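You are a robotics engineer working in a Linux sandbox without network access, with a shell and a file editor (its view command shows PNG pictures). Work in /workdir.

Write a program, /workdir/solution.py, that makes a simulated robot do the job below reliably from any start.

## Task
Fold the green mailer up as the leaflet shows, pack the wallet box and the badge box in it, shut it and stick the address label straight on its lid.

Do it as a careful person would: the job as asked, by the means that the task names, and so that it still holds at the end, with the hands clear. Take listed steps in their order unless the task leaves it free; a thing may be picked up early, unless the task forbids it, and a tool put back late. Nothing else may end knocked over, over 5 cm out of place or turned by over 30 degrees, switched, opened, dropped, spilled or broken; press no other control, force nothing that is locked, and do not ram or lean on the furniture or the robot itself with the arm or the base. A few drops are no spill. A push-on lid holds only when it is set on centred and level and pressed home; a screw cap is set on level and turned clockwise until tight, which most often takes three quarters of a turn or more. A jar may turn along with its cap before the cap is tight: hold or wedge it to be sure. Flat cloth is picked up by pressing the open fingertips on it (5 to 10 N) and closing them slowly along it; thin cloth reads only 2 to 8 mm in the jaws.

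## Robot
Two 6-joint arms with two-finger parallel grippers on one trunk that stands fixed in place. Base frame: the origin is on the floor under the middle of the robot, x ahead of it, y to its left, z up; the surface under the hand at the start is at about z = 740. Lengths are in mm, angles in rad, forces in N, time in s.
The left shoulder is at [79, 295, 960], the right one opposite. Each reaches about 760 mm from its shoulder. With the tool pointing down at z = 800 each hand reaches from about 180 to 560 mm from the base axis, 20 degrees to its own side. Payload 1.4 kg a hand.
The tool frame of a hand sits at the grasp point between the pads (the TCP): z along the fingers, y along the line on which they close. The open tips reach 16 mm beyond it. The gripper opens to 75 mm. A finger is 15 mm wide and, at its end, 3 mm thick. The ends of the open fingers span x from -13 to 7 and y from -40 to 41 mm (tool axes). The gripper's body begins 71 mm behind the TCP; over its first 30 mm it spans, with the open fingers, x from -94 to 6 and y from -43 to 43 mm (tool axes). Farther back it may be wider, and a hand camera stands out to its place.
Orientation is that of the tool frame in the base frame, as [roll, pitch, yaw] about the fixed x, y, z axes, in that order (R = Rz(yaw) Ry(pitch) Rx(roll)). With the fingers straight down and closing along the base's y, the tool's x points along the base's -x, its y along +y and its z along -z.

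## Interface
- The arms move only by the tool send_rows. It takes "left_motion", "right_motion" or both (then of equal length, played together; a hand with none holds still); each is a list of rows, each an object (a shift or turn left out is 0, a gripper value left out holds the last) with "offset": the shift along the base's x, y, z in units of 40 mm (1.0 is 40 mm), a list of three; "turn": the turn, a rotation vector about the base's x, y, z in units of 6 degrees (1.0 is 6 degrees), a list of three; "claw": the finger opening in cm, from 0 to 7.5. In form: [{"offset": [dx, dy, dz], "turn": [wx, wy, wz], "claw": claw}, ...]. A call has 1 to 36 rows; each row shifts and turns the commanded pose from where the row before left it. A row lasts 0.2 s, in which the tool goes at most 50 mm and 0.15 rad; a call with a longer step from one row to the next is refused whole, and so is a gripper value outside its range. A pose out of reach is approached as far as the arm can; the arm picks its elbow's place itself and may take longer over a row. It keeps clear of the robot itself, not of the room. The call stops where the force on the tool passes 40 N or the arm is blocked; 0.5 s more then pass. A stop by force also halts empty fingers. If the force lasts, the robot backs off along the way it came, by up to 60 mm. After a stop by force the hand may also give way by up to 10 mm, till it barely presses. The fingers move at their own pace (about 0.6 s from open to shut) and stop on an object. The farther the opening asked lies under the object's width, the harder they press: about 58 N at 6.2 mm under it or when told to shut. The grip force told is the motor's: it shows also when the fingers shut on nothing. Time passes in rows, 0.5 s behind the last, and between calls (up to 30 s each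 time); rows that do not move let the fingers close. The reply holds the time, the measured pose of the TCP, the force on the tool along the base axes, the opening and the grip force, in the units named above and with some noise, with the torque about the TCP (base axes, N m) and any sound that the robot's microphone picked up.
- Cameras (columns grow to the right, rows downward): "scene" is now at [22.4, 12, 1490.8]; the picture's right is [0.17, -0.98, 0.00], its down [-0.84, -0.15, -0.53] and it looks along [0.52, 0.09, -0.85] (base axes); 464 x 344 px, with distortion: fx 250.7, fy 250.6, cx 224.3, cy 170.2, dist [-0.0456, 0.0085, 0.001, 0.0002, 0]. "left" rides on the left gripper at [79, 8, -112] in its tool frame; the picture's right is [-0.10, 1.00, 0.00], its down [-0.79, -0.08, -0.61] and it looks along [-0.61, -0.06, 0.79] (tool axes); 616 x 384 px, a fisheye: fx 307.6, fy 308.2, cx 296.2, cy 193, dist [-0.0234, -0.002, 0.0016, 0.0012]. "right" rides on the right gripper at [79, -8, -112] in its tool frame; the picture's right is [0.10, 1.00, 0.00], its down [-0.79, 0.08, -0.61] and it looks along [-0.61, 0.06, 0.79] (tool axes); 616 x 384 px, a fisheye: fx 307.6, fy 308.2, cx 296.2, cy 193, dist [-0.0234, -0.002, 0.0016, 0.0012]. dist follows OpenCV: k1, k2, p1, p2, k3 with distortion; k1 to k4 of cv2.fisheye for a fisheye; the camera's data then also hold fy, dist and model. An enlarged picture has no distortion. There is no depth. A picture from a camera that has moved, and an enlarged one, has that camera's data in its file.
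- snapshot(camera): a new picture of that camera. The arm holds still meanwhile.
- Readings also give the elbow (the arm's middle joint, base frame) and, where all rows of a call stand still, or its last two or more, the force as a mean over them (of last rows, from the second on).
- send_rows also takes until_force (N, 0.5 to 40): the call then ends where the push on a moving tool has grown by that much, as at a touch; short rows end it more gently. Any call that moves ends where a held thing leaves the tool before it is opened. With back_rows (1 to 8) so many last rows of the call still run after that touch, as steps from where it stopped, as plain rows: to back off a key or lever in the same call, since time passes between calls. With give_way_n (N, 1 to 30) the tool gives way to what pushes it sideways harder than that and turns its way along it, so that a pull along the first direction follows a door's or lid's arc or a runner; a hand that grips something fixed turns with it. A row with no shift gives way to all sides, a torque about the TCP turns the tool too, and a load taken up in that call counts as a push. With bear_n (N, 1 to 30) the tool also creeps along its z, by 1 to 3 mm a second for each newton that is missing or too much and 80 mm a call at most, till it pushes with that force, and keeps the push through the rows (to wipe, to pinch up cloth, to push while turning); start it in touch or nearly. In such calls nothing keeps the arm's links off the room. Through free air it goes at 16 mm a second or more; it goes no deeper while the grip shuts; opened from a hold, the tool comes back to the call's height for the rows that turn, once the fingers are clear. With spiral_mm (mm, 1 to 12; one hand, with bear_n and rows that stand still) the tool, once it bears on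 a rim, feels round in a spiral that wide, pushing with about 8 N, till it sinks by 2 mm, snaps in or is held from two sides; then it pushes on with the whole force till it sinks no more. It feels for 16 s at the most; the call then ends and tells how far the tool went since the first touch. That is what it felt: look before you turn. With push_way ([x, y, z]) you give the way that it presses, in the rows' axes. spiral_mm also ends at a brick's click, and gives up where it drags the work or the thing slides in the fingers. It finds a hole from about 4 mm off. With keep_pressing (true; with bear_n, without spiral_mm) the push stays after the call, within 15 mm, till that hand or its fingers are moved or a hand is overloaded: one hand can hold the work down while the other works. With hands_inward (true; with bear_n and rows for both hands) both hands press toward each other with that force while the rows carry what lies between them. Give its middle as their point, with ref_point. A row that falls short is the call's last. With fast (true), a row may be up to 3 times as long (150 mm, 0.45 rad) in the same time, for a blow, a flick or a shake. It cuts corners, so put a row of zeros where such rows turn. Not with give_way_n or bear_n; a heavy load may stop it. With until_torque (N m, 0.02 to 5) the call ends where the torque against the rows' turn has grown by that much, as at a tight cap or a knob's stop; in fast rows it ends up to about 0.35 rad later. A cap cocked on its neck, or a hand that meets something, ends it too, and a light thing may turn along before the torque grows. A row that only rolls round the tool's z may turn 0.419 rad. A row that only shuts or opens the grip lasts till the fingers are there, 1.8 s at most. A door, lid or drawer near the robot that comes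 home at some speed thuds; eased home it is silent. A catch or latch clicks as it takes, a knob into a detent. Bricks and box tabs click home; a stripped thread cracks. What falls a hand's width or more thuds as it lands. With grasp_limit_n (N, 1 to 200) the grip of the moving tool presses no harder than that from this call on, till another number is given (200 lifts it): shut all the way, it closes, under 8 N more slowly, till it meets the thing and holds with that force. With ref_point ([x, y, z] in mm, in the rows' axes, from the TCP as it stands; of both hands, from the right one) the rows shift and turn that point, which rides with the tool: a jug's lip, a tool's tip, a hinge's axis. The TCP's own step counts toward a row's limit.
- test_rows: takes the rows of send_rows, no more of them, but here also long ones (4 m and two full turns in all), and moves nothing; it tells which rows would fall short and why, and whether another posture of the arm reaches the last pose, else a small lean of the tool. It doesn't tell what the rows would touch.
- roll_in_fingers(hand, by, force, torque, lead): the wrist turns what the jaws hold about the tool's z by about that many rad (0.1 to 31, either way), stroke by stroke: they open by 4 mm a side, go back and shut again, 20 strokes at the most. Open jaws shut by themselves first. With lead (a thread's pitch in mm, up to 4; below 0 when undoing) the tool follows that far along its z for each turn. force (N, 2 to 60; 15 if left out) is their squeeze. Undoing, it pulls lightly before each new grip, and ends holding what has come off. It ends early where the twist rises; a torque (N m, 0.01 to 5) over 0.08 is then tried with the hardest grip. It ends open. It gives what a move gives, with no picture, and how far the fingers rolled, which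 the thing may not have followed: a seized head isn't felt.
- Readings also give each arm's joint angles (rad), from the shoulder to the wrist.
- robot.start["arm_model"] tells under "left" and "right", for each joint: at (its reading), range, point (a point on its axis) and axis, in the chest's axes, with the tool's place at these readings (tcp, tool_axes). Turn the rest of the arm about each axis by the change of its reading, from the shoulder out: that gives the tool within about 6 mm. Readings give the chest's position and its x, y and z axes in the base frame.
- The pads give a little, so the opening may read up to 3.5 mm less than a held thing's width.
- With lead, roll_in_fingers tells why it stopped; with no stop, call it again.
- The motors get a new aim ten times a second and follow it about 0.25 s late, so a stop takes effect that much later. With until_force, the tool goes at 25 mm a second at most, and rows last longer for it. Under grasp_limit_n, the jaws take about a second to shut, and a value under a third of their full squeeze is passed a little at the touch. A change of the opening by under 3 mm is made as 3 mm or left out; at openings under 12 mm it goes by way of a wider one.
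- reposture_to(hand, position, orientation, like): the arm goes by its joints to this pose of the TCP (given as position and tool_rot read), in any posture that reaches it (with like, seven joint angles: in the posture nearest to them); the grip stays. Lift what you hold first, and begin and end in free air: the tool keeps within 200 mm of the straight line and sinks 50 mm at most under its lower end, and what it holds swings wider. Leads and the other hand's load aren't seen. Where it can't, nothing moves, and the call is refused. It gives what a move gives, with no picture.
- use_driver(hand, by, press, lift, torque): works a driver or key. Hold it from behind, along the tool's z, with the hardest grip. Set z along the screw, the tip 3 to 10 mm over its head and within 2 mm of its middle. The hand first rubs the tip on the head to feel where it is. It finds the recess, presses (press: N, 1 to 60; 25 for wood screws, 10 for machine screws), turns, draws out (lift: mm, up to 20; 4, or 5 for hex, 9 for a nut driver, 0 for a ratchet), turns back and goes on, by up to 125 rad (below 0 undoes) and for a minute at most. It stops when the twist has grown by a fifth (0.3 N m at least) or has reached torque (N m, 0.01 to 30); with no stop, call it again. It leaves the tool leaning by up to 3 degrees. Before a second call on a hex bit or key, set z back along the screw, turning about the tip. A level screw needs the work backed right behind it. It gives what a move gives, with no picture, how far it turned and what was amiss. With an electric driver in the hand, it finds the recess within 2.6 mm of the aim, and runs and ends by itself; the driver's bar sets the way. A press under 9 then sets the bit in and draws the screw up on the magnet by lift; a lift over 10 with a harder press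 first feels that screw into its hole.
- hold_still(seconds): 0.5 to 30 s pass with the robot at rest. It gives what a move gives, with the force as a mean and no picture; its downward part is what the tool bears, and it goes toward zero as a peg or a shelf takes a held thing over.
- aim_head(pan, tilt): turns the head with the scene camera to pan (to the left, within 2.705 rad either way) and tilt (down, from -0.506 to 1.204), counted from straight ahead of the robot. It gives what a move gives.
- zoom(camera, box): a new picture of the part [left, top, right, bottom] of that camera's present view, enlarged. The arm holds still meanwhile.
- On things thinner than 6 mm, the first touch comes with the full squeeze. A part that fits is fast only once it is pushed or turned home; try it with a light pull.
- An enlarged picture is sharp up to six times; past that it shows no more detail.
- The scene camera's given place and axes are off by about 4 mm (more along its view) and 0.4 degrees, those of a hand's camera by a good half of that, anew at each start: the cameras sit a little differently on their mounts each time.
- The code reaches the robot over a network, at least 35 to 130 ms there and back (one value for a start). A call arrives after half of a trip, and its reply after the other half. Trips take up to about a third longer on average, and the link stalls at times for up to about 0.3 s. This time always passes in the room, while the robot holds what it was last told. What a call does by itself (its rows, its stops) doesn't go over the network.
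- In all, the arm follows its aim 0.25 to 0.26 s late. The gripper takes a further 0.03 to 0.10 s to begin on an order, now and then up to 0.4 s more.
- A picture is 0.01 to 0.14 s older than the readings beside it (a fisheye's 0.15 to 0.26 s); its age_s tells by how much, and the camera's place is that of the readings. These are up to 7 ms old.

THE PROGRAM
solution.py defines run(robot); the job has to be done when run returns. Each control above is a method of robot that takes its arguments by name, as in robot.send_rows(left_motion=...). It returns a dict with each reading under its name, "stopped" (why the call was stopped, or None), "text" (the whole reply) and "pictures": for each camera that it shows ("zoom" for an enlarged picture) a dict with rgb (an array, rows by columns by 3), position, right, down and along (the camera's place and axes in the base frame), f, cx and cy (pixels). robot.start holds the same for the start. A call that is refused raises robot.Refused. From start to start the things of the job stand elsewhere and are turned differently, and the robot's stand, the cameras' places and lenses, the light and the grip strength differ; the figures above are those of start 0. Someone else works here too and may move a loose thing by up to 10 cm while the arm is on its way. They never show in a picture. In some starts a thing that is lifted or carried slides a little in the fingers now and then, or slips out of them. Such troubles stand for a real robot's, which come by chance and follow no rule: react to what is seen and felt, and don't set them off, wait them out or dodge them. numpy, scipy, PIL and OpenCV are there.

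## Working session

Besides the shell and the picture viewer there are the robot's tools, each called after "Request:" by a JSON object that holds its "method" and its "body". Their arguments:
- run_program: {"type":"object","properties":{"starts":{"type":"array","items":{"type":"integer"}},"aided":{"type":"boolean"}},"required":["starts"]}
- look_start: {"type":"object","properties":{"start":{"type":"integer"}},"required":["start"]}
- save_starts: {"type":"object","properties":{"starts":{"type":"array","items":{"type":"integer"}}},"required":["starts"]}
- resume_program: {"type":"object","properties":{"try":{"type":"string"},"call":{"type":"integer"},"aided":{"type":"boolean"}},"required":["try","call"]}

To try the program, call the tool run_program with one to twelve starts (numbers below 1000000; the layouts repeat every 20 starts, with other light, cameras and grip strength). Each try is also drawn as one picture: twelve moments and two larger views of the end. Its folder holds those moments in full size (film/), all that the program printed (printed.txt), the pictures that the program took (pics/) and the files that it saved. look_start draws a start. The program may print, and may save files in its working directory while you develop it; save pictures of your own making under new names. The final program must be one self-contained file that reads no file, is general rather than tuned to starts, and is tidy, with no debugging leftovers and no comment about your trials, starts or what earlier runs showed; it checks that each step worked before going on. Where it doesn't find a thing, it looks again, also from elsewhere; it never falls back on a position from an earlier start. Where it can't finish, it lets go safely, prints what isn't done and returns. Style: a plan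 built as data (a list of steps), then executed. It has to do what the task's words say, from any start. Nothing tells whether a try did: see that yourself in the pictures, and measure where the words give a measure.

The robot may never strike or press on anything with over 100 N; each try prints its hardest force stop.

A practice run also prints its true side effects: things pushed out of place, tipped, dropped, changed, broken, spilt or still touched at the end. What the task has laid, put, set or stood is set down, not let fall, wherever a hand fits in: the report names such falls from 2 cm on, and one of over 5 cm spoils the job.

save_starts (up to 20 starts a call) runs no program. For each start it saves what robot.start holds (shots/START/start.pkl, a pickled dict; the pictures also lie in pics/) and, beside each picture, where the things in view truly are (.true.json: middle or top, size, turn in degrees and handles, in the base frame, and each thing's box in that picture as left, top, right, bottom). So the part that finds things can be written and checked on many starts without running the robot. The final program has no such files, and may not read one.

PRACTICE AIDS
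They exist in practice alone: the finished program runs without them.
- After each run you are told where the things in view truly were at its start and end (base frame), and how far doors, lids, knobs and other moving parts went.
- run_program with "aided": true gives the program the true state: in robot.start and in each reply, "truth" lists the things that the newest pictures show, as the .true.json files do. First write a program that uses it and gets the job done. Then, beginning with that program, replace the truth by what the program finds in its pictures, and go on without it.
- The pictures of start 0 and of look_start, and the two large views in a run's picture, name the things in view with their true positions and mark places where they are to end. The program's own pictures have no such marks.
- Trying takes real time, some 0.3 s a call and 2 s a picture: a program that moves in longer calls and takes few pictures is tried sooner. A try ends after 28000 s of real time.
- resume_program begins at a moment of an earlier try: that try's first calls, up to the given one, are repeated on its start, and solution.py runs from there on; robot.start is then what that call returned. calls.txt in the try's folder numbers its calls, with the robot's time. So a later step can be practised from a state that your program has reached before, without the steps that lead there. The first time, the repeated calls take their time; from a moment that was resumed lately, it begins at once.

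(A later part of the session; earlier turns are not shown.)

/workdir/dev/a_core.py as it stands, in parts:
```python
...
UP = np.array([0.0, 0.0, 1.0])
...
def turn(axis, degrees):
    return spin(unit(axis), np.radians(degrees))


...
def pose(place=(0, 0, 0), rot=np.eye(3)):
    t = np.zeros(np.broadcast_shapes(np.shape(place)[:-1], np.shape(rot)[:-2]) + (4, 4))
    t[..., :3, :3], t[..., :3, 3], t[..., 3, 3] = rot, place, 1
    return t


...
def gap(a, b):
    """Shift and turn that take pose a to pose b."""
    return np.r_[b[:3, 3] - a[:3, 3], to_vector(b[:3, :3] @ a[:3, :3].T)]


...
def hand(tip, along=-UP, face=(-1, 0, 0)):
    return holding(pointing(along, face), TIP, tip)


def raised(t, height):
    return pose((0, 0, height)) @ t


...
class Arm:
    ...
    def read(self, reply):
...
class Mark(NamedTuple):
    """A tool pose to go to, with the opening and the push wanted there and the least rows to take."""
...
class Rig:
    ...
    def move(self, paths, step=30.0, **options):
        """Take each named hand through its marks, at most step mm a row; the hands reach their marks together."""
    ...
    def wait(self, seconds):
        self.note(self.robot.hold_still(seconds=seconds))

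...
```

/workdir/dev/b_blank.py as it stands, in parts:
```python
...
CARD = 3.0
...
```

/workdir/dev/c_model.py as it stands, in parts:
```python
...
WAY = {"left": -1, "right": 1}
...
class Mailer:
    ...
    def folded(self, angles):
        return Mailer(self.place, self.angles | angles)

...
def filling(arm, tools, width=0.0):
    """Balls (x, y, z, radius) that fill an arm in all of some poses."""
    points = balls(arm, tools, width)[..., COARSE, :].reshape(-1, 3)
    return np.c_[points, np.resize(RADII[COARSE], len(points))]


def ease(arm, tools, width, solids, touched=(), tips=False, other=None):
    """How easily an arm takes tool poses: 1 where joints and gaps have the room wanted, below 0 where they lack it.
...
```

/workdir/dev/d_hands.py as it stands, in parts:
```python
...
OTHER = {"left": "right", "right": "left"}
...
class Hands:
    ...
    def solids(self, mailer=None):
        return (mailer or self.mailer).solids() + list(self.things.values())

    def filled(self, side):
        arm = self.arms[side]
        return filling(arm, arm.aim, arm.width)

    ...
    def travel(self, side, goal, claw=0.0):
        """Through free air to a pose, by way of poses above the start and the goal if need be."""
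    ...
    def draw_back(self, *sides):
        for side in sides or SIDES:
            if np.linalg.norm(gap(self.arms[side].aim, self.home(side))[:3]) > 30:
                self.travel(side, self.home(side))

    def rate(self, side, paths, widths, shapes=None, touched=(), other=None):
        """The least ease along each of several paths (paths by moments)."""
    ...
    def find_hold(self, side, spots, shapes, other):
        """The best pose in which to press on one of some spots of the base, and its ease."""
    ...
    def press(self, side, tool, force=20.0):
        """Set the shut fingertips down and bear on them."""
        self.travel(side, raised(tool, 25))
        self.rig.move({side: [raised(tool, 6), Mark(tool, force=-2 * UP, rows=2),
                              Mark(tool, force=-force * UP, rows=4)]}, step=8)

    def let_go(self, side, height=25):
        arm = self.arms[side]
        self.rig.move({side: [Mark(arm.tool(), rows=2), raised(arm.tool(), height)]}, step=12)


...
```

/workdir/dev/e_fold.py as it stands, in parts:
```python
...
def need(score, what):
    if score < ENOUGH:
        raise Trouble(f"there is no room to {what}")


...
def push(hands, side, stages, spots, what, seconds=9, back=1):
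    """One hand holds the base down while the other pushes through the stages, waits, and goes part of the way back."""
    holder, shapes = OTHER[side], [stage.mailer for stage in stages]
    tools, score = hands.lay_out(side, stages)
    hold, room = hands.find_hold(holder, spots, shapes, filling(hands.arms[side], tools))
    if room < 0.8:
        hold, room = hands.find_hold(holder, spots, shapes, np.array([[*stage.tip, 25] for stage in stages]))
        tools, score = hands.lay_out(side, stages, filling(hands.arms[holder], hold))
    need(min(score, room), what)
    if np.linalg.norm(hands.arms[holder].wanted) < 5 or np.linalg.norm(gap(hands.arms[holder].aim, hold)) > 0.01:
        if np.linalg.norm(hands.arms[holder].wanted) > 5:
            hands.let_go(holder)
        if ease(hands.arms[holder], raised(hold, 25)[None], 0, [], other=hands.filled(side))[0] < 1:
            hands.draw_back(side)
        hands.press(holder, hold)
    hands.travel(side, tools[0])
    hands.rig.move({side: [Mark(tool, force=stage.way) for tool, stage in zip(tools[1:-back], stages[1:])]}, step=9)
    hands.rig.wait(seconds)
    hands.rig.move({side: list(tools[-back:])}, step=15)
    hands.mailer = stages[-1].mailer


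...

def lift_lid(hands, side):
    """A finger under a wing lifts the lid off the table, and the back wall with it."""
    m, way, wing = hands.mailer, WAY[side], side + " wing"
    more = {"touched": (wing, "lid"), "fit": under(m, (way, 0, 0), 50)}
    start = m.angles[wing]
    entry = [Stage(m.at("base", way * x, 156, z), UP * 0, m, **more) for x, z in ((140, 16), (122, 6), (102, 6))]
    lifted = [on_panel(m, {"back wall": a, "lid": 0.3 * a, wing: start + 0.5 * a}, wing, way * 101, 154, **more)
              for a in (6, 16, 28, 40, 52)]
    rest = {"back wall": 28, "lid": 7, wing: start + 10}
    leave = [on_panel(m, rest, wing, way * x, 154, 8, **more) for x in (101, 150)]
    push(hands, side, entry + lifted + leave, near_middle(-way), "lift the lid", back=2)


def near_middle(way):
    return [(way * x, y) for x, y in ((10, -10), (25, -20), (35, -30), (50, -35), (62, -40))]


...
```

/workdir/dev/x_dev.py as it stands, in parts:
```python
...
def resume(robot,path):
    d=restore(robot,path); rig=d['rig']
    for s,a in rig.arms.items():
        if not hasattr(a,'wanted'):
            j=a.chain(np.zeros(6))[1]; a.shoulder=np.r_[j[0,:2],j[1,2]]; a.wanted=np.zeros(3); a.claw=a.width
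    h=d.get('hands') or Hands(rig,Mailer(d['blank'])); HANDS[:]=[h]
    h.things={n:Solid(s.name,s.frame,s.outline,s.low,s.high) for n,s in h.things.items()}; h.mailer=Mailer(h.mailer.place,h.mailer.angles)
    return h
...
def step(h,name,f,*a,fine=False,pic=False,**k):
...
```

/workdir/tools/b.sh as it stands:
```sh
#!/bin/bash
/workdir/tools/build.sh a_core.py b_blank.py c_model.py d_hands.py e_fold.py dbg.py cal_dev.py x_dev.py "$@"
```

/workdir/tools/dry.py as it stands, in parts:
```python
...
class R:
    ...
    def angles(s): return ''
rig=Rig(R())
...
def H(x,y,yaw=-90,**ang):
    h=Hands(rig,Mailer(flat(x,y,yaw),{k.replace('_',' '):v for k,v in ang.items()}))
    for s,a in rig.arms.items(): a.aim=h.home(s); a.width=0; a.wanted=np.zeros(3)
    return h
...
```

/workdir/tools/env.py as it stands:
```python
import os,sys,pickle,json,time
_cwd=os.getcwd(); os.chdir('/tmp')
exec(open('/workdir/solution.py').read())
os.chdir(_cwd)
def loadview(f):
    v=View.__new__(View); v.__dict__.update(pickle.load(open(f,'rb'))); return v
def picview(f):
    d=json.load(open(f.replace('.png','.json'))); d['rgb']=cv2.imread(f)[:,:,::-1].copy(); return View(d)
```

```bash
cd /workdir && cat dev/dbg.py dev/cal_dev.py; cat tools/dry.py; ls runs | tail -5; ls runs/032_start14; ls /workdir; ls /tmp/*.png | tail -30
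```

```text
# ---------------------------------------------------------------- development only
import sys, pickle, time, traceback
np.set_printoptions(precision=1, suppress=True, linewidth=200)
LOG = open('log.txt', 'w', buffering=1)
def log(*a):
    print(*a, file=LOG)
class Spy:
    def __init__(s, robot, calls=0):
        s._r = robot; s.start = robot.start; s.Refused = robot.Refused; s.calls = calls; s.truth = {}; s.last = {}
        s.eat(robot.start)
    def eat(s, r):
        for t in r.get('truth') or []: s.truth[t['name'].replace('green mailer ', '')] = dict(t, call=s.calls)
        s.last = r
    def __getattr__(s, name):
        f = getattr(s._r, name)
        def g(**kw):
            r = f(**kw); s.calls += 1; s.eat(r)
            extra = [l for l in r['text'].split('\n') if any(w in l for w in ('sound', 'heard', 'click', 'reach', 'stopped', 'thud', 'left the'))]
            if extra: log('   !', s.calls, extra)
            return r
        return g
    def angles(s):
        short = lambda n: ''.join(w[0] for w in n.split()).upper() if n != 'left outer wall' or True else n
        out = ' '.join(f"{short(n)}={t['now']:.1f}" for n, t in sorted(s.truth.items()) if 'now' in t and t['call'] == s.calls and abs(t['now']) > 0.3)
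        m = s.truth.get('green mailer')
        return out + (f" M={m['centre']} {m['yaw']} t{m['tilt']}" if m else '')
def state(rig, side, tag='', frame=None):
    a = rig.arms[side]; F = np.eye(4) if frame is None else inv(frame); R = F[:3, :3]
    log(f'[{rig.robot.calls}]', tag, side[0], 'tip', carry(F, a.tip()), 'miss', R @ a.miss(), 'push', R @ a.push(), f'w{a.width:.0f}', rig.robot.angles())
import types
_m = types.ModuleType('sol'); sys.modules['sol'] = _m
def _register():
    for k, v in list(globals().items()):
        if isinstance(v, type) and v.__module__ in (__name__, 'sol', 'builtins') and k not in ('Spy',) and not k.startswith('_'):
            try: v.__module__ = 'sol'; setattr(_m, k, v)
            except TypeError: pass
def save(name, **things):
    _register()
    rig = things['rig']; robot = rig.robot; rig.robot = None
    pickle.dump(dict(things, calls=robot.calls), open(name + '.pkl', 'wb')); rig.robot = robot
    log('saved', name, 'at call', robot.calls)
def restore(robot, path):
    _register()
    d = pickle.load(open('/workdir/runs/' + path + '.pkl', 'rb'))
    d['rig'].robot = Spy(robot, d['calls'])
    return d
def keep(view, name):
    cv2.imwrite(name + '.png', view.rgb[:, :, ::-1])
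    pickle.dump({k: v for k, v in view.__dict__.items()}, open(name + '.view', 'wb'))
def park(side):
    s=1 if side=='left' else -1
    return hand((290,s*410,950))
def tour(arm, blank):
    """Poses from which the hand's camera sees the blank."""
    out=[]
    middle=carry(blank,(0,40,0))
    base=np.degrees(np.arctan2(*(middle-arm.points[0])[1::-1]))
    for turn,steep,dist in ((0,62,270),(-70,55,230),(-35,85,240),(35,45,230),(80,70,230),(30,88,210),(0,45,200)):
        for shift in (0,40,80,120):
            a=np.radians(base+turn*arm.sign); e=np.radians(steep)
            look=np.array([np.cos(a)*np.cos(e),np.sin(a)*np.cos(e),-np.sin(e)])
            target=middle+unit((arm.points[0]-middle)*[1,1,0])*shift
            ee=e+np.radians(24)
            along=np.array([np.cos(a)*np.cos(ee),np.sin(a)*np.cos(ee),-np.sin(ee)])
            t=hand((0,0,0),along,(-np.cos(a)*np.sin(ee),-np.sin(a)*np.sin(ee),-np.cos(ee)))
            t[:3,3]+=target-look*dist-(t@arm.mount)[:3,3]
            t[2,3]+=max(0,TABLE+60-carry(t,TIP)[2])
            q,room=arm.solve(t)
            if room>0.15 and t[0,3]>220: out.append(t); break
    return out
def calibrate(robot):
    rig=Rig(Spy(robot)); t0=time.process_time()
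    rig.move({s:[Mark(park(s),0)] for s in SIDES})
    rig.note(rig.robot.aim_head(pan=0.1,tilt=1.0))
    scene=rig.look('scene'); blank=spot_blank(scene); log(blank[:3,3],yaw_of(blank),rig.robot.angles(),time.process_time()-t0)
    close=rig.zoom('scene',scene,carry(blank,rim(OUTLINE)[0]))
    cam,_=sight_blank(close,blank,2); blank=level(close.pose@inv(cam)); log(blank[:3,3],yaw_of(blank),(close.pose@inv(cam))[:3,2:])
    cal=Calibration(rig,blank)
    for side in SIDES:
        arm=rig.arms[side]
        for t in tour(arm,cal.blank):
            rig.move({side:[t]},step=40); arm.learn_friction(); state(rig,side,'tour')
            v=rig.look(side); before=v.pose; ok=cal.add(side,v)
            log(ok, 'innov',gap(before,cal.blank@cal.sightings[-1][3])*[1,1,1,57,57,57],'blank',cal.blank[:3,3],round(yaw_of(cal.blank),1),np.degrees(arm.errors[:6]),arm.errors[10:13],round(time.process_time()-t0,1))
        rig.move({side:[raised(arm.aim,40),park(side)]},step=40); state(rig,side,'park')
        log('lag',np.degrees(arm.lag))
    blank=cal.blank
    rig.scene_error=blank@cam@inv(close.pose)
    log('scene',gap(close.pose,blank@cam)*[1,1,1,57,57,57])
    save('cal',rig=rig,blank=blank)
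    return rig,blank
# dry run of the planners, no robot: python3 tools/dry.py 'code'
exec(open('/workdir/tools/env.py').read())
st=pickle.load(open(f'/workdir/shots/14/start.pkl','rb'))
class R:
    start=st; calls=0
    def angles(s): return ''
rig=Rig(R())
def fake(paths,step=30,**o):
    for s,p in paths.items():
        a=rig.arms[s]
        for m in p:
            m=m if isinstance(m,Mark) else Mark(m); a.aim=m.tool; a.wanted=np.array(m.force,float)
            if m.claw is not None: a.width=a.claw=max(m.claw,0)
rig.move=fake; rig.wait=lambda s:None
Arm.tool=lambda a:a.aim
Arm.learn_friction=lambda a:None
NEEDS=[]
def crease(*a): pass
def need_(): pass
Rig.settle=lambda *a,**k:None
def need(score,what): NEEDS.append((what,round(float(score),2)))
def H(x,y,yaw=-90,**ang):
    h=Hands(rig,Mailer(flat(x,y,yaw),{k.replace('_',' '):v for k,v in ang.items()}))
    for s,a in rig.arms.items(): a.aim=h.home(s); a.width=0; a.wanted=np.zeros(3)
    return h
def why(side,tool,width,solids,touched=(),other=None):
    a=rig.arms[side]; q,room=a.solve(tool); p=balls(a,tool,width); out=[(room/0.2,'J%d'%(np.minimum(q-a.limits[:,0],a.limits[:,1]-q).argmin()+1))]
    for so in [TOP,*ROBOT,*solids]:
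        c=WANTED>1.5; c[:FINGERS]&=so.name not in touched; c[-2:]&=so.name!='robot'
        g=np.where(c,(so.distance(p)-RADII)/(20 if so.name=='robot' else WANTED+1e-9),9); out.append((g.min(),f'{so.name}#{g.argmin()-FINGERS}'))
    if other is not None: out.append((((cdist(other[:,:3],p[COARSE])-other[:,3:]-RADII[COARSE]).min()-8)/16,'other'))
    z=tool[:3,2]
    return f'lean{np.degrees(np.arccos(-z[2])):.0f} az{np.degrees(np.arctan2(-z[0],z[1])):.0f} '+' '.join(f'{n}:{v:.2f}' for v,n in sorted(out)[:2])
VERB=[False]
_lay=Hands.lay_out
def lay(h,side,stages,other=None):
    t,s=_lay(h,side,stages,other)
    if VERB[0]:
        for i,(tool,g) in enumerate(zip(t,stages)): print('  ',i,why(side,tool,0,h.solids(g.mailer),g.touched,other),'fit',g.fit and g.fit(tool[None,:3,:3]).round(2))
    return t,s
Hands.lay_out=lay
_fh=Hands.find_hold
def fh(h,side,spots,shapes,other):
    t,s=_fh(h,side,spots,shapes,other)
    if VERB[0]: print('   hold',round(s,2),carry(inv(h.mailer.place)@t,TIP).round(),why(side,t,0,sum([h.solids(x) for x in shapes],[]),('base',),other))
    return t,s
Hands.find_hold=fh
def T(f,h,*a,**k):
    NEEDS.clear(); t=time.time(); f(h,*a,**k)
    for s,b in rig.arms.items(): b.aim=h.home(s); b.width=0; b.wanted=np.zeros(3)
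    return min(n[1] for n in NEEDS)
exec(sys.argv[1])
028_start14
029_start14
030_start14
031_start14
032_start14
back.pkl
back.png
back.view
calls.txt
drag.pkl
f0.pkl
f1.pkl
film
film.png
front.pkl
front.png
front.view
lid.pkl
lid.png
lid.view
log.txt
pics
printed.txt
solution.py
wing.pkl
__pycache__
dev
pics
runs
shots
solution.py
start0
tools
/tmp/all_scene.png
/tmp/m.png
/tmp/m2.png
/tmp/rect0.png
```

View /workdir/start0/pics/000_scene.png

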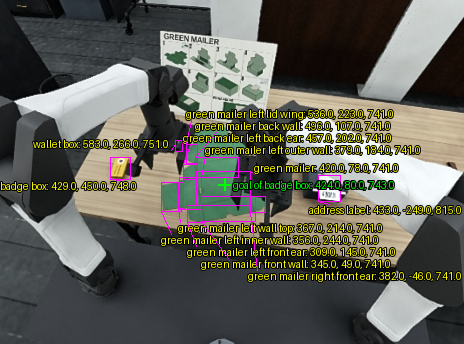

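```bash
cd /workdir && cat > dev/e20.py <<'EOF'
def run(robot):
    h=resume(robot,'023_start14/placed')
    for i in range(3):
        if h.mailer.angles['left wing']<15: step(h,f'wing{i}',lift_edge,'left wing',(14,),40)
    step(h,'lid',lift_lid,'left',fine=True,pic=True)
    step(h,'back',raise_back,'left',fine=True,pic=True)
EOF
tools/b.sh e20.py; cat tools/l.sh
```

```text
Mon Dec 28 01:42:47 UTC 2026
#!/bin/bash
# compact view of the newest run's log
d=$(ls -d /workdir/runs/* | tail -${N:-1} | head -1); echo $d
sed -e 's/  */ /g' -e 's/\[ /[/g' -e 's/\.0\b//g' $d/log.txt | grep -v "${V:-zzzz}" | cut -c1-${W:-200}; tail -${T:-4} $d/printed.txt | cut -c1-200
```

Request:
{"method": "resume_program", "body": {"try": "023_start14", "call": 53, "aided": true}}

```text
start 14: the program ran to its end; ended at 179 s after 31 calls; force stops 0; side effects: none; picture: runs/033_start14/film.png
truly, at the start (base frame, mm): green mailer middle [406.0, 57.0, 741.0], turned -88.0 degrees; wallet box middle [450.0, 349.0, 749.0], turned -94.0 degrees; green mailer inside top [410.0, 58.0, 743.0], turned -88.0 degrees; badge box middle [563.0, 351.0, 748.0], turned -160.0 degrees; address label middle [511.0, -311.0, 815.0], turned -75.0 degrees; green mailer right front ear middle [331.0, -48.0, 741.0], turned to -0.0 degrees (shut 90.0, open 0.0); green mailer front wall middle [326.0, 54.0, 741.0], turned to 0.0 degrees (shut 90.0, open 0.0); green mailer right outer wall middle [410.0, -56.0, 741.0], turned to -0.0 degrees (shut 90.0, open 0.0); green mailer right wall top middle [412.0, -88.0, 741.0], turned to -0.0 degrees (shut 90.0, open 0.0); green mailer right inner wall middle [413.0, -120.0, 741.0], turned to -0.0 degrees (shut 90.0, open 0.0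); green mailer right back ear middle [490.0, -42.0, 741.0], turned to 0.0 degrees (shut 90.0, open 0.0); green mailer left front ear middle [323.0, 157.0, 741.0], turned to -0.0 degrees (shut 90.0, open 0.0); green mailer back wall middle [487.0, 60.0, 741.0], turned to -0.0 degrees (shut 90.0, open 0.0); green mailer left outer wall middle [402.0, 170.0, 741.0], turned to -0.0 degrees (shut 90.0, open 0.0); green mailer left wall top middle [401.0, 203.0, 741.0], turned to -0.0 degrees (shut 90.0, open 0.0); green mailer right lid wing middle [570.0, -30.0, 741.0], turned to 0.0 degrees (shut 90.0, open 0.0)
truly, at the end (base frame, mm): green mailer middle [365.0, 25.0, 741.0], turned -89.0 degrees; wallet box middle [450.0, 349.0, 749.0], turned -94.0 degrees; green mailer inside top [369.0, 25.0, 743.0], turned -89.0 degrees; badge box middle [563.0, 351.0, 748.0], turned -160.0 degrees; address label middle [511.0, -311.0, 815.0], turned -75.0 degrees; green mailer left inner wall middle [362.0, 203.0, 742.0], turned to -0.0 degrees (shut 90.0, open 0.0); label feeder middle [550.0, -301.0, 777.0], turned -75.0 degrees; green mailer left wall top middle [363.0, 171.0, 742.0], turned to 0.1 degrees (shut 90.0, open 0.0); green mailer right inner wall middle [367.0, -153.0, 742.0], turned to -0.0 degrees (shut 90.0, open 0.0); green mailer left outer wall middle [363.0, 138.0, 742.0], turned to 0.0 degrees (shut 90.0, open 0.0); green mailer left front ear middle [284.0, 126.0, 742.0], turned to 0.0 degrees (shut 90.0, open 0.0); green mailer right wall top middle [366.0, -121.0, 742.0], turned to 0.1 degrees (shut 90.0, open 0.0); green mailer right outer wall middle [366.0, -88.0, 742.0], turned to 0.0 degrees (shut 90.0, open 0.0); green mailer right front ear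 middle [286.0, -78.0, 742.0], turned to 0.0 degrees (shut 90.0, open 0.0); green mailer left back ear middle [443.0, 128.0, 742.0], turned to 0.1 degrees (shut 90.0, open 0.0); green mailer right back ear middle [445.0, -76.0, 742.0], turned to 0.0 degrees (shut 90.0, open 0.0)
truly, parts that move: green mailer right front ear turns from 90 (shut) to 0 (open) degrees: -0 at the start, -0 to -0 on the way, 0 at the end; green mailer front wall turns from 90 (shut) to 0 (open) degrees: 0 at the start, 0 to 0 on the way, 0 at the end; green mailer right outer wall turns from 90 (shut) to 0 (open) degrees: -0 at the start, -0 to -0 on the way, 0 at the end; green mailer right wall top turns from 90 (shut) to 0 (open) degrees: -0 at the start, -0 to 0.1 on the way, 0.1 at the end; green mailer right inner wall turns from 90 (shut) to 0 (open) degrees: -0 at the start, -0 to -0 on the way, -0 at the end; green mailer right back ear turns from 90 (shut) to 0 (open) degrees: 0 at the start, 0 to 0 on the way, 0 at the end; green mailer left front ear turns from 90 (shut) to 0 (open) degrees: -0 at the start, -0 to -0 on the way, 0 at the end; green mailer back wall turns from 90 (shut) to 0 (open) degrees: -0 at the start, -0 to 10.1 on the way, 0.1 at the end
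```

```bash
cd /workdir && W=170 tools/l.sh
```

```text
/workdir/runs/033_start14
== wing0
 need get under the left wing 1.14 cpu 0.5
55 creas l -99,173,14 m-1,1,0 f0,0,0 w75 M=[364,25,742]-89 t0
56 creas l -101,165,1 m1,9,5 f2,1,-21 w74 
57 creas l -93,165,1 m1,9,5 f1,0,-19 w58 LLW=0 M=[364,26,742]-89
58 creas l -93,166,1 m2,8,4 f2,0,-18 w58 
59 creas l -87,166,19 m2,8,5 f2,1,-18 w48 LLW=43 M=[364,25,742]-89
61 creas l -102,172,7 m2,2,5 f0,0,2 w75 LLW=21 M=[365,25,742]-89
62 lift_ l -102,173,44 m2,1,4 f0,-1,2 w75 
TRUE M=[365, 25, 742] -89 t0
saved wing0 at call 64
== lid
 need lift the lid 0.99 cpu 2.5
68 push l -122,155,4 m0,1,2 f0,1,0 w0 M=[364,25,741]-89
69 push l -104,156,4 m2,0,2 f1,1,0 w0 LLW=23
70 push l -101,151,18 m1,1,4 f0,0,1 w0 BW=3 L=0 LLW=34
71 push l -100,142,36 m0,3,6 f-1,-1,1 w0 BW=10 L=3 LLW=43
72 push l -99,133,65 m0,-2,0 f0,0,0 w0 LLW=21 M=[365,25,741]-89
73 push l -97,111,81 m-1,2,1 f0,0,0 w0 
74 push l -93,83,94 m-3,6,1 f0,0,0 w0 
76 push l -104,137,58 m0,0,-1 f0,0,0 w0 
77 push l -145,123,75 m-1,0,3 f-2,-1,1 w0 
TRUE M=[365, 25, 741] -89 t0
saved lid at call 82
== back
 need raise the back wall -0.63 cpu 4.6
TROUBLE there is no room to raise the back wall
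TRUE M=[365, 25, 741] -89 t0
saved back at call 84
```

View /workdir/runs/033_start14/film.png

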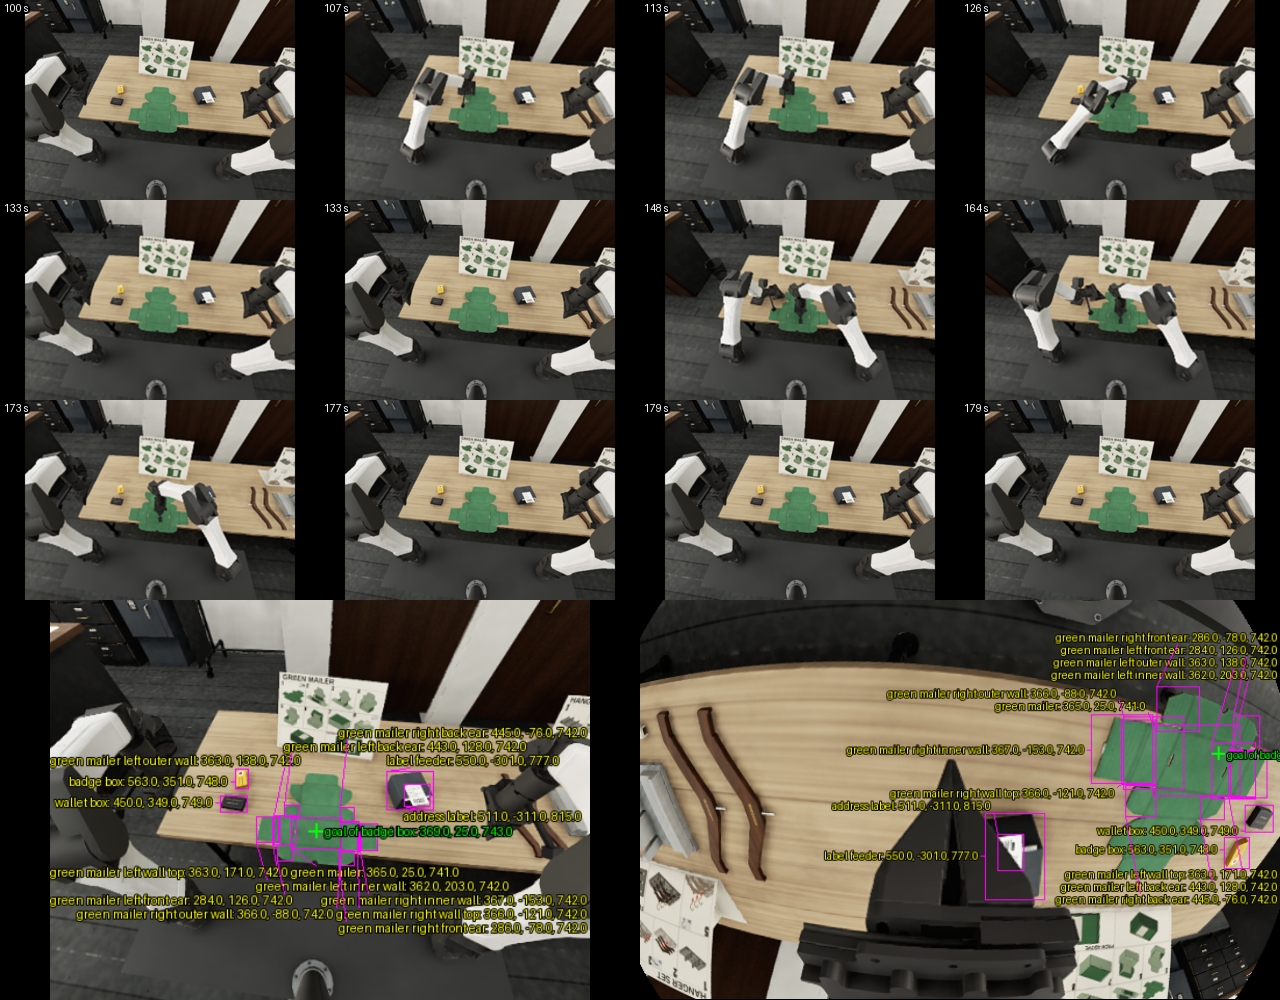

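```bash
cd /workdir && cat > /tmp/pinch.py <<'EOF'
import itertools
print(np.degrees(rig.arms['left'].limits).round())
def grasp(gx,gy,phi,face,way=-1):
    z=np.array([-way*np.cos(np.radians(phi)),-np.sin(np.radians(phi)),0]); return hand((way*gx,gy,1.5),z,face*np.cross(z,UP))
BW=[0,8,20,40,60,80,100,120,140]; LID=[-15,0,15,30]; WING=list(range(-20,71,10))
def search(x,y,yaw,side='left'):
    h=H(x,y,yaw); a=rig.arms[side]; wing=side+' wing'
    opts=[(98,170,phi,face) for phi in range(-40,50,10) for face in (1,-1)]
    G=np.array([grasp(*o,WAY[side]) for o in opts])
    S=np.zeros((len(BW),len(LID),len(WING),len(opts)))
    for (i,b),(j,l),(k,w) in itertools.product(enumerate(BW),enumerate(LID),enumerate(WING)):
        if b==0 and l!=0 or b<20 and l<0: S[i,j,k]=-5; continue
        m=h.mailer.folded({'back wall':b,'lid':l,wing:w})
        S[i,j,k]=ease(a,m.frames[wing]@G,0,m.solids(),(wing,'lid'),True)
    from scipy.ndimage import maximum_filter
    best=S[0]; prog=[best.max((0,1))]
    for i in range(1,len(BW)):
        best=np.minimum(maximum_filter(best,(3,5,1),mode='nearest'),S[i]); prog.append(best.max((0,1)))
    prog=np.array(prog).T
    for o,p in zip(opts,prog):
        if p[3]>0.3: print(o,p.round(2))
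    return S,opts
np.set_printoptions(precision=2)
for p in [(364,25,-90),(330,-30,-90),(364,25,-70),(364,25,-110)]:
    print(p); S,opts=search(*p)
EOF
time python3 tools/dry.py "exec(open('/tmp/pinch.py').read())"
```

```text
[[-148.  173.]
 [ -88.  118.]
 [   2.  175.]
 [ -88.   88.]
 [   2.  178.]
 [-118.  118.]]
(364, 25, -90)
(98, 170, -40, 1) [ 1.5   1.5   1.5   1.5  -0.86 -4.88 -6.84 -6.84 -6.84]
(98, 170, -30, 1) [ 1.5   1.5   1.5   1.5   1.2  -3.29 -6.41 -6.41 -6.41]
(98, 170, -20, 1) [ 1.5   1.5   1.5   1.5   1.5  -1.13 -5.68 -5.89 -5.89]
(98, 170, -10, 1) [ 1.5   1.5   1.5   1.5   1.5   1.29 -3.8  -4.14 -4.14]
(98, 170, 0, 1) [ 1.43  1.43  1.43  1.43  1.43  1.43  0.13 -1.92 -1.92]
(330, -30, -90)
(98, 170, -40, 1) [ 1.5   1.5   1.5   1.5  -0.72 -4.75 -6.8  -6.8  -6.8 ]
(98, 170, -30, 1) [ 1.5   1.5   1.5   1.5   1.34 -3.09 -6.36 -6.36 -6.36]
(98, 170, -20, 1) [ 1.5   1.5   1.5   1.5   1.5  -0.88 -5.5  -5.89 -5.89]
(98, 170, -10, 1) [ 1.5   1.5   1.5   1.5   1.5   1.5  -3.7  -4.28 -4.28]
(98, 170, 0, 1) [1.5  1.5  1.5  1.5  1.5  1.5  0.18 0.18 0.18]
(364, 25, -70)
(98, 170, -40, 1) [ 1.5   1.5   1.5   1.5  -1.06 -5.65 -6.98 -6.98 -6.98]
(98, 170, -30, 1) [ 1.5   1.5   1.5   1.5   1.32 -3.68 -6.63 -6.63 -6.63]
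(98, 170, -20, 1) [ 1.5   1.5   1.5   1.5   1.5  -0.99 -5.95 -5.95 -5.95]
(98, 170, -10, 1) [ 1.5   1.5   1.5   1.5   1.5   1.32 -4.06 -4.34 -4.34]
(98, 170, 0, 1) [ 1.5   1.5   1.5   1.5   1.5   1.5  -0.05 -0.05 -0.05]
(98, 170, 10, 1) [1.5 1.5 1.5 1.5 1.5 1.5 1.5 1.5 1. ]
(98, 170, 20, 1) [1.5  1.5  1.5  1.5  1.5  1.5  1.5  1.5  0.87]
(364, 25, -110)
(98, 170, -40, 1) [ 1.5   1.5   1.5   1.5  -0.16 -4.02 -6.67 -7.4  -7.4 ]
(98, 170, -30, 1) [ 1.5   1.5   1.5   1.5   1.5  -2.46 -5.96 -6.77 -6.77]
(98, 170, -20, 1) [ 1.5   1.5   1.5   1.5   1.5  -0.44 -4.75 -6.03 -6.03]
real	0m3.853s
user	0m3.662s
sys	0m0.175s
```

```bash
cd /workdir && cat > /tmp/pinch2.py <<'EOF'
import itertools
from scipy.ndimage import maximum_filter
def grasp(gx,gy,phi,face,way=-1):
    z=np.array([-way*np.cos(np.radians(phi)),-np.sin(np.radians(phi)),0]); return hand((way*gx,gy,1.5),z,face*np.cross(z,UP))
BW=[0,8,20,40,60,80,100,120,140]; LID=[-10,0,10]; WING=list(range(-10,41,10))
def search(x,y,yaw,side='left'):
    h=H(x,y,yaw); a=rig.arms[side]; wing=side+' wing'
    opts=[(98,170,phi,1) for phi in range(-20,50,5)]
    G=np.array([grasp(*o,WAY[side]) for o in opts])
    S=np.zeros((len(BW),len(LID),len(WING),len(opts)))
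    for (i,b),(j,l),(k,w) in itertools.product(enumerate(BW),enumerate(LID),enumerate(WING)):
        if b==0 and l!=0 or b<20 and l<0: S[i,j,k]=-5; continue
        m=h.mailer.folded({'back wall':b,'lid':l,wing:w})
        S[i,j,k]=ease(a,m.frames[wing]@G,0,m.solids(),(wing,'lid'),True)
    best=S[0]
    for i in range(1,len(BW)): best=np.minimum(maximum_filter(best,(3,5,1),mode='nearest'),S[i])
    b=best.max((0,1)); return b.max(),opts[b.argmax()][2],S,b.argmax()
for x in (280,320,364):
  for y in (-30,30,90,150):
    print(x,y,'  '.join('%d: %.2f@%d'%(yaw,*search(x,y,yaw)[:2]) for yaw in (-100,-90,-80,-70,-60,-50)))
s,phi,S,k=search(350,30,-70); print(S[:,:,:,k].reshape(9,-1))
EOF
time python3 tools/dry.py "exec(open('/tmp/pinch2.py').read())"
```

```text
280 -30 -100: 0.01@5  -90: 0.26@10  -80: -0.55@25  -70: -0.54@25  -60: -0.52@20  -50: -1.14@15
280 30 -100: -0.83@10  -90: 0.10@15  -80: -0.79@10  -70: -0.79@40  -60: -0.55@30  -50: -0.80@25
280 90 -100: -0.78@10  -90: -0.52@15  -80: -0.66@10  -70: -0.73@10  -60: -0.66@30  -50: -0.60@30
280 150 -100: -1.04@5  -90: -0.64@10  -80: -0.70@15  -70: -0.69@30  -60: -0.59@25  -50: -0.63@25
320 -30 -100: -1.50@5  -90: 1.03@10  -80: 0.05@15  -70: -0.50@35  -60: -0.55@35  -50: -0.54@20
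320 30 -100: -1.50@10  -90: 0.46@10  -80: 0.35@5  -70: -0.76@35  -60: -0.64@30  -50: -0.57@25
320 90 -100: -1.50@15  -90: -0.84@5  -80: 0.04@20  -70: -0.33@5  -60: -0.72@40  -50: -0.54@35
320 150 -100: -1.50@10  -90: -1.27@5  -80: -0.77@5  -70: -0.70@25  -60: -0.93@35  -50: -0.61@40
364 -30 -100: -1.50@5  -90: 0.00@0  -80: 0.86@10  -70: 0.40@25  -60: 0.17@30  -50: -0.24@35
364 30 -100: -1.50@10  -90: -1.50@5  -80: 0.97@10  -70: -0.18@15  -60: -0.24@35  -50: -0.24@35
364 90 -100: -1.50@10  -90: -1.50@10  -80: 0.55@10  -70: 0.65@5  -60: -0.85@30  -50: -0.60@35
364 150 -100: -1.59@15  -90: -1.50@15  -80: -0.81@5  -70: -0.13@15  -60: -0.43@10  -50: -1.04@35
[[ -5.   -5.   -5.   -5.   -5.   -5.  -10.   -4.8  -2.3  -0.9   0.5   1.5  -5.   -5.   -5.   -5.   -5.   -5. ]
 [ -5.   -5.   -5.   -5.   -5.   -5.   -9.3  -1.9  -0.3   1.4   1.5   1.5  -8.   -0.6   1.    1.5   1.5   1.5]
 [ -9.2  -0.6   0.9   1.5   1.5   1.5  -7.8   0.3   1.1   1.5   1.5   1.5  -6.    0.5   1.3   1.5   1.5   1.5]
 [ -5.3   0.5   1.3   1.5   1.5   1.5  -2.    0.7   1.5   1.5   1.5   1.5   0.4   0.9   1.5   1.5   1.5   1.5]
 [  0.4   0.9   1.5   1.5   1.5   1.5   0.5   1.1   1.5   1.5   1.5   1.5   0.8   1.4   1.5   1.5   1.5   1.5]
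 [  0.8   1.4   1.5   1.5   1.5   1.3   1.    1.5   1.5   1.2   0.8   0.6   1.3   1.5   1.2   0.6   0.2   0.1]
 [  1.4   1.5   0.8   0.2  -0.1  -0.3   1.5   1.    0.3  -0.8  -2.1  -2.6   1.3   0.4  -1.   -3.5  -5.1  -5.4]
 [  0.9   0.1  -2.2  -4.9  -6.1  -6.    0.3  -1.   -4.9  -6.9  -7.4  -7.2  -0.2  -3.6  -6.8  -7.8  -8.   -7.9]
 [ -0.4  -5.2  -7.5  -8.1  -8.   -7.9  -3.2  -6.8  -8.   -8.3  -8.3  -8.3  -5.6  -7.5  -8.1  -8.3  -8.4  -8.4]]
real	0m27.072s
user	0m26.797s
sys	0m0.091s
```

```bash
cd /workdir && python3 - <<'EOF'
import re
s=open('dev/e_fold.py').read()
a=s.index('def lift_lid('); b=s.index('def near_middle')
s=s[:a]+'''def hold_down(hands, side, hold):
    """Press the mailer down with a hand, unless it does so there already."""
    arm = hands.arms[side]
    pressing = np.linalg.norm(arm.wanted) > 5
    if not pressing or np.linalg.norm(gap(arm.aim, hold)) > 0.01:
        if pressing:
            hands.let_go(side)
        if ease(arm, raised(hold, 25)[None], 0, [], other=hands.filled(OTHER[side]))[0] < 1:
            hands.draw_back(OTHER[side])
        hands.press(side, hold)


def lift_lid(hands, side):
    """Take a wing by its faces and lift the lid off the table with it, and so the back wall."""
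    m, way, wing, rig = hands.mailer, WAY[side], side + " wing", hands.rig
    shapes = [m.folded({"back wall": a, "lid": 0, wing: w})
              for a, w in ((5, 30), (20, 28), (40, 25), (60, 22), (78, 20), (55, 20), (38, 20))]
    fingers = turn(UP, way * np.arange(-30, 21, 5)) @ (-way, 0, 0)
    grasps = np.concatenate([hand((way * 96, 170, CARD / 2), fingers, face * np.cross(fingers, UP)) for face in (1, -1)])
    paths = np.stack([shape.frames[wing] @ grasps for shape in shapes], 1)
    outside = pose(m.way((way * 34, 0, 2))) @ paths[:, :1]
    paths = np.concatenate([raised(outside, 25), outside, paths[:, :1], paths, paths[:, -1:] @ pose((0, 0, -50))], 1)
    widths = [40] * 3 + [0] * len(shapes) + [24]
    scores = hands.rate(side, paths, widths, [m] * 3 + shapes + shapes[-1:], (wing, "lid"))
    best = (np.minimum(scores, 1) + 0.5 * np.tile(np.abs(fingers[:, 0]), 2)).argmax()
    path = paths[best]
    hold, room = hands.find_hold(OTHER[side], near_middle(-way), shapes, filling(hands.arms[side], path))
    need(min(scores[best], room), "lift the lid")
    hold_down(hands, OTHER[side], hold)
    hands.travel(side, path[0], claw=40)
    rig.move({side: [path[1], path[2], Mark(path[2], 0, rows=5), *path[4:-3]]}, step=9, grasp_limit_n=20)
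    rig.wait(6)
    rig.move({side: [*path[-3:-1], Mark(path[-2], 24, rows=3), path[-1]]}, step=12)
    hands.mailer = shapes[-1]


'''+s[b:]
a=s.index('    if np.linalg.norm(hands.arms[holder].wanted) < 5'); b=s.index('    hands.travel(side, tools[0])')
s=s[:a]+'    hold_down(hands, holder, hold)\n'+s[b:]
open('dev/e_fold.py','w').write(s)
EOF
tools/b.sh e20.py; python3 tools/dry.py "
for x in (300,330,364):
  for y in (-20,25,70):
    print(x,y,[T(lift_lid,H(x,y,yaw,left_wing=20),'left') for yaw in (-100,-90,-80)],[[T(raise_back,H(x,y,yaw,left_wing=20,back_wall=b),'left') for b in (35,45)] for yaw in (-100,-90,-80)])
VERB[0]=True; T(raise_back,H(364,25,-90,left_wing=20,back_wall=40),'left')
"
```

```text
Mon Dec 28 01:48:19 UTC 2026
300 -20 [0.87, 1.25, 1.13] [[0.13, 0.65], [0.36, 0.83], [0.33, 0.99]]
300 25 [0.98, 1.27, 1.02] [[0.13, 0.65], [0.19, 0.83], [0.25, 1.03]]
300 70 [0.33, 1.11, 1.21] [[0.13, 0.65], [0.19, 0.83], [0.25, 1.08]]
330 -20 [0.5, 1.23, 1.44] [[0.13, 0.22], [0.19, 0.83], [0.25, 1.05]]
330 25 [-0.27, 1.26, 1.01] [[0.13, 0.24], [0.19, 0.82], [0.25, 1.05]]
330 70 [-1.38, 1.16, 1.49] [[0.13, 0.15], [0.19, 0.74], [0.23, 0.55]]
364 -20 [-0.32, 0.77, 1.11] [[0.13, 0.14], [0.19, 0.74], [0.01, 0.83]]
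364 25 [-1.5, 1.03, 1.03] [[0.13, 0.14], [0.19, 0.7], [0.01, 0.73]]
364 70 [-1.5, 0.95, 1.5] [[0.13, 0.14], [0.19, 0.55], [0.02, 0.55]]
   0 lean70 az180 J5:1.63 table#2:1.94 fit None
   1 lean70 az180 J5:1.57 table#2:2.07 fit None
   2 lean80 az174 table#8:0.19 left wing#0:0.51 fit None
   3 lean80 az174 left wing#0:0.47 J5:0.70 fit None
   4 lean70 az167 left wing#0:1.40 back wall#-33:1.50 fit None
   5 lean70 az167 back wall#-20:1.15 left back ear#-29:1.31 fit None
   6 lean60 az173 back wall#-43:1.49 left back ear#-29:1.50 fit None
   7 lean60 az173 left back ear#-29:1.74 back wall#-33:1.86 fit None
   8 lean60 az173 left back ear#-29:1.82 back wall#-33:2.01 fit None
   9 lean60 az173 left wing#0:2.04 left back ear#-29:2.36 fit None
   10 lean60 az173 J4:2.35 table#2:4.21 fit None
   hold 1.26 [118. -15.   6.] lean30 az-30 right outer wall#-21:1.26 right outer wall#-21:1.26
```

```bash
cd /workdir && sed -i 's/(60, 22), (78, 20), (55, 20), (38, 20))/(62, 22), (84, 20), (62, 20), (46, 20))/' dev/e_fold.py && cat > dev/e20.py <<'EOF'
def run(robot):
    h=resume(robot,'033_start14/wing0'); h.mailer=h.mailer.folded({'left wing':21})
    step(h,'lid',lift_lid,'left',fine=True,pic=True)
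    step(h,'back',raise_back,'left',fine=True,pic=True)
EOF
tools/b.sh e20.py;  python3 tools/dry.py "
for x in (300,330,364):
    print(x,[[T(lift_lid,H(x,y,yaw,left_wing=20),'left') for yaw in (-100,-90,-80)] for y in (-20,25,70)])"
```

```text
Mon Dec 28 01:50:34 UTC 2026
300 [[0.8, 1.44, 1.12], [0.29, 1.44, 1.12], [0.18, 1.04, 0.98]]
330 [[0.33, 1.16, 1.19], [-0.27, 1.11, 1.14], [-1.5, 1.1, 1.12]]
364 [[-1.02, 0.6, 1.03], [-1.5, 0.01, 1.2], [-1.5, 0.44, 1.08]]
```

Request:
{"method": "resume_program", "body": {"try": "033_start14", "call": 64, "aided": true}}

```text
start 14: the program ran to its end; ended at 136 s after 4 calls; force stops 0; side effects: none; picture: runs/034_start14/film.png
truly, at the start (base frame, mm): green mailer middle [406.0, 57.0, 741.0], turned -88.0 degrees; wallet box middle [450.0, 349.0, 749.0], turned -94.0 degrees; green mailer inside top [410.0, 58.0, 743.0], turned -88.0 degrees; badge box middle [563.0, 351.0, 748.0], turned -160.0 degrees; address label middle [511.0, -311.0, 815.0], turned -75.0 degrees; green mailer right front ear middle [331.0, -48.0, 741.0], turned to -0.0 degrees (shut 90.0, open 0.0); green mailer front wall middle [326.0, 54.0, 741.0], turned to 0.0 degrees (shut 90.0, open 0.0); green mailer right outer wall middle [410.0, -56.0, 741.0], turned to -0.0 degrees (shut 90.0, open 0.0); green mailer right wall top middle [412.0, -88.0, 741.0], turned to -0.0 degrees (shut 90.0, open 0.0); green mailer right inner wall middle [413.0, -120.0, 741.0], turned to -0.0 degrees (shut 90.0, open 0.0); green mailer right back ear middle [490.0, -42.0, 741.0], turned to 0.0 degrees (shut 90.0, open 0.0); green mailer left front ear middle [323.0, 157.0, 741.0], turned to -0.0 degrees (shut 90.0, open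 0.0); green mailer back wall middle [487.0, 60.0, 741.0], turned to -0.0 degrees (shut 90.0, open 0.0); green mailer left outer wall middle [402.0, 170.0, 741.0], turned to -0.0 degrees (shut 90.0, open 0.0); green mailer left wall top middle [401.0, 203.0, 741.0], turned to -0.0 degrees (shut 90.0, open 0.0); green mailer right lid wing middle [570.0, -30.0, 741.0], turned to 0.0 degrees (shut 90.0, open 0.0)
truly, at the end (base frame, mm): green mailer middle [365.0, 25.0, 742.0], turned -89.0 degrees; wallet box middle [450.0, 349.0, 749.0], turned -94.0 degrees; green mailer inside top [369.0, 25.0, 743.0], turned -89.0 degrees; badge box middle [563.0, 351.0, 748.0], turned -160.0 degrees; address label middle [511.0, -311.0, 815.0], turned -75.0 degrees; green mailer left inner wall middle [362.0, 203.0, 742.0], turned to -0.0 degrees (shut 90.0, open 0.0); label feeder middle [550.0, -301.0, 777.0], turned -75.0 degrees; green mailer left wall top middle [363.0, 171.0, 742.0], turned to 0.1 degrees (shut 90.0, open 0.0); green mailer right inner wall middle [367.0, -153.0, 742.0], turned to -0.0 degrees (shut 90.0, open 0.0); green mailer left outer wall middle [363.0, 138.0, 742.0], turned to 0.0 degrees (shut 90.0, open 0.0); green mailer left front ear middle [284.0, 126.0, 742.0], turned to 0.0 degrees (shut 90.0, open 0.0); green mailer right wall top middle [366.0, -121.0, 742.0], turned to 0.1 degrees (shut 90.0, open 0.0); green mailer left back ear middle [443.0, 128.0, 742.0], turned to 0.1 degrees (shut 90.0, open 0.0); green mailer right outer wall middle [366.0, -88.0, 742.0], turned to -0.0 degrees (shut 90.0, open 0.0); green mailer right front ear middle [286.0, -78.0, 742.0], turned to 0.0 degrees (shut 90.0, open 0.0); green mailer right back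 ear middle [445.0, -76.0, 742.0], turned to 0.0 degrees (shut 90.0, open 0.0)
truly, parts that move: green mailer right front ear turns from 90 (shut) to 0 (open) degrees: -0 at the start, -0 to -0 on the way, 0 at the end; green mailer front wall turns from 90 (shut) to 0 (open) degrees: 0 at the start, 0 to 0 on the way, 0 at the end; green mailer right outer wall turns from 90 (shut) to 0 (open) degrees: -0 at the start, -0 to -0 on the way, -0 at the end; green mailer right wall top turns from 90 (shut) to 0 (open) degrees: -0 at the start, -0 to 0.1 on the way, 0.1 at the end; green mailer right inner wall turns from 90 (shut) to 0 (open) degrees: -0 at the start, -0 to -0 on the way, -0 at the end; green mailer right back ear turns from 90 (shut) to 0 (open) degrees: 0 at the start, 0 to 0 on the way, 0 at the end; green mailer left front ear turns from 90 (shut) to 0 (open) degrees: -0 at the start, -0 to -0 on the way, 0 at the end; green mailer back wall turns from 90 (shut) to 0 (open) degrees: -0 at the start, -0 to -0 on the way, -0 at the end
```

```bash
cd /workdir && W=170 tools/l.sh
```

```text
/workdir/runs/034_start14
== lid
 need lift the lid -0.04 cpu 1.7
TROUBLE there is no room to lift the lid
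TRUE M=[365, 25, 742] -89 t0
saved lid at call 66
== back
 need raise the back wall -0.63 cpu 3.2
TROUBLE there is no room to raise the back wall
TRUE M=[365, 25, 742] -89 t0
saved back at call 68
```

```bash
cd /workdir && sed -i 's/(62, 22), (84, 20), (62, 20), (46, 20))/(60, 22), (78, 20), (58, 20), (42, 20))/; s/    rig.wait(6)/    rig.wait(8)/' dev/e_fold.py && tools/b.sh e20.py
```

```text
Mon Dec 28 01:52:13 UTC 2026
```

Request:
{"method": "resume_program", "body": {"try": "033_start14", "call": 64, "aided": true}}

```text
start 14: the program ran to its end; ended at 240 s after 40 calls; force stops 0; side effects: none; picture: runs/035_start14/film.png
truly, at the start (base frame, mm): green mailer middle [406.0, 57.0, 741.0], turned -88.0 degrees; wallet box middle [450.0, 349.0, 749.0], turned -94.0 degrees; green mailer inside top [410.0, 58.0, 743.0], turned -88.0 degrees; badge box middle [563.0, 351.0, 748.0], turned -160.0 degrees; address label middle [511.0, -311.0, 815.0], turned -75.0 degrees; green mailer right front ear middle [331.0, -48.0, 741.0], turned to -0.0 degrees (shut 90.0, open 0.0); green mailer front wall middle [326.0, 54.0, 741.0], turned to 0.0 degrees (shut 90.0, open 0.0); green mailer right outer wall middle [410.0, -56.0, 741.0], turned to -0.0 degrees (shut 90.0, open 0.0); green mailer right wall top middle [412.0, -88.0, 741.0], turned to -0.0 degrees (shut 90.0, open 0.0); green mailer right inner wall middle [413.0, -120.0, 741.0], turned to -0.0 degrees (shut 90.0, open 0.0); green mailer right back ear middle [490.0, -42.0, 741.0], turned to 0.0 degrees (shut 90.0, open 0.0); green mailer left front ear middle [323.0, 157.0, 741.0], turned to -0.0 degrees (shut 90.0, open 0.0); green mailer back wall middle [487.0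, 60.0, 741.0], turned to -0.0 degrees (shut 90.0, open 0.0); green mailer left outer wall middle [402.0, 170.0, 741.0], turned to -0.0 degrees (shut 90.0, open 0.0); green mailer left wall top middle [401.0, 203.0, 741.0], turned to -0.0 degrees (shut 90.0, open 0.0); green mailer right lid wing middle [570.0, -30.0, 741.0], turned to 0.0 degrees (shut 90.0, open 0.0)
truly, at the end (base frame, mm): green mailer middle [369.0, 26.0, 741.0], turned -91.0 degrees; wallet box middle [450.0, 349.0, 749.0], turned -94.0 degrees; green mailer inside top [373.0, 26.0, 743.0], turned -91.0 degrees; badge box middle [563.0, 351.0, 748.0], turned -160.0 degrees; address label middle [511.0, -311.0, 815.0], turned -75.0 degrees; green mailer left inner wall middle [373.0, 204.0, 742.0], turned to -0.0 degrees (shut 90.0, open 0.0); label feeder middle [550.0, -301.0, 777.0], turned -75.0 degrees; green mailer left wall top middle [372.0, 172.0, 742.0], turned to 0.1 degrees (shut 90.0, open 0.0); green mailer right inner wall middle [365.0, -152.0, 742.0], turned to -0.0 degrees (shut 90.0, open 0.0); green mailer left lid wing middle [431.0, 113.0, 851.0], turned to 41.4 degrees (shut 90.0, open 0.0); green mailer left front ear middle [292.0, 130.0, 742.0], turned to 0.0 degrees (shut 90.0, open 0.0); green mailer left outer wall middle [372.0, 139.0, 741.0], turned to 0.0 degrees (shut 90.0, open 0.0); green mailer right wall top middle [366.0, -120.0, 742.0], turned to 0.6 degrees (shut 90.0, open 0.0); green mailer left back ear middle [429.0, 127.0, 769.0], turned to -1.4 degrees (shut 90.0, open 0.0); green mailer right lid wing middle [441.0, -69.0, 848.0], turned to 0.0 degrees (shut 90.0, open 0.0); green mailer right outer wall middle [367.0, -87.0, 741.0], turned to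 -0.0 degrees (shut 90.0, open 0.0)
truly, parts that move: green mailer right front ear turns from 90 (shut) to 0 (open) degrees: -0 at the start, -0 to 3.3 on the way, 1.4 at the end; green mailer front wall turns from 90 (shut) to 0 (open) degrees: 0 at the start, 0 to 0 on the way, 0 at the end; green mailer right outer wall turns from 90 (shut) to 0 (open) degrees: -0 at the start, -0 to 3.5 on the way, -0 at the end; green mailer right wall top turns from 90 (shut) to 0 (open) degrees: -0 at the start, -0 to 0.6 on the way, 0.6 at the end; green mailer right inner wall turns from 90 (shut) to 0 (open) degrees: -0 at the start, -0 to -0 on the way, -0 at the end; green mailer right back ear turns from 90 (shut) to 0 (open) degrees: 0 at the start, -1.4 to 0 on the way, -1.4 at the end; green mailer left front ear turns from 90 (shut) to 0 (open) degrees: -0 at the start, -0 to -0 on the way, 0 at the end; green mailer back wall turns from 90 (shut) to 0 (open) degrees: -0 at the start, -0 to 135.4 on the way, 78 at the end
```

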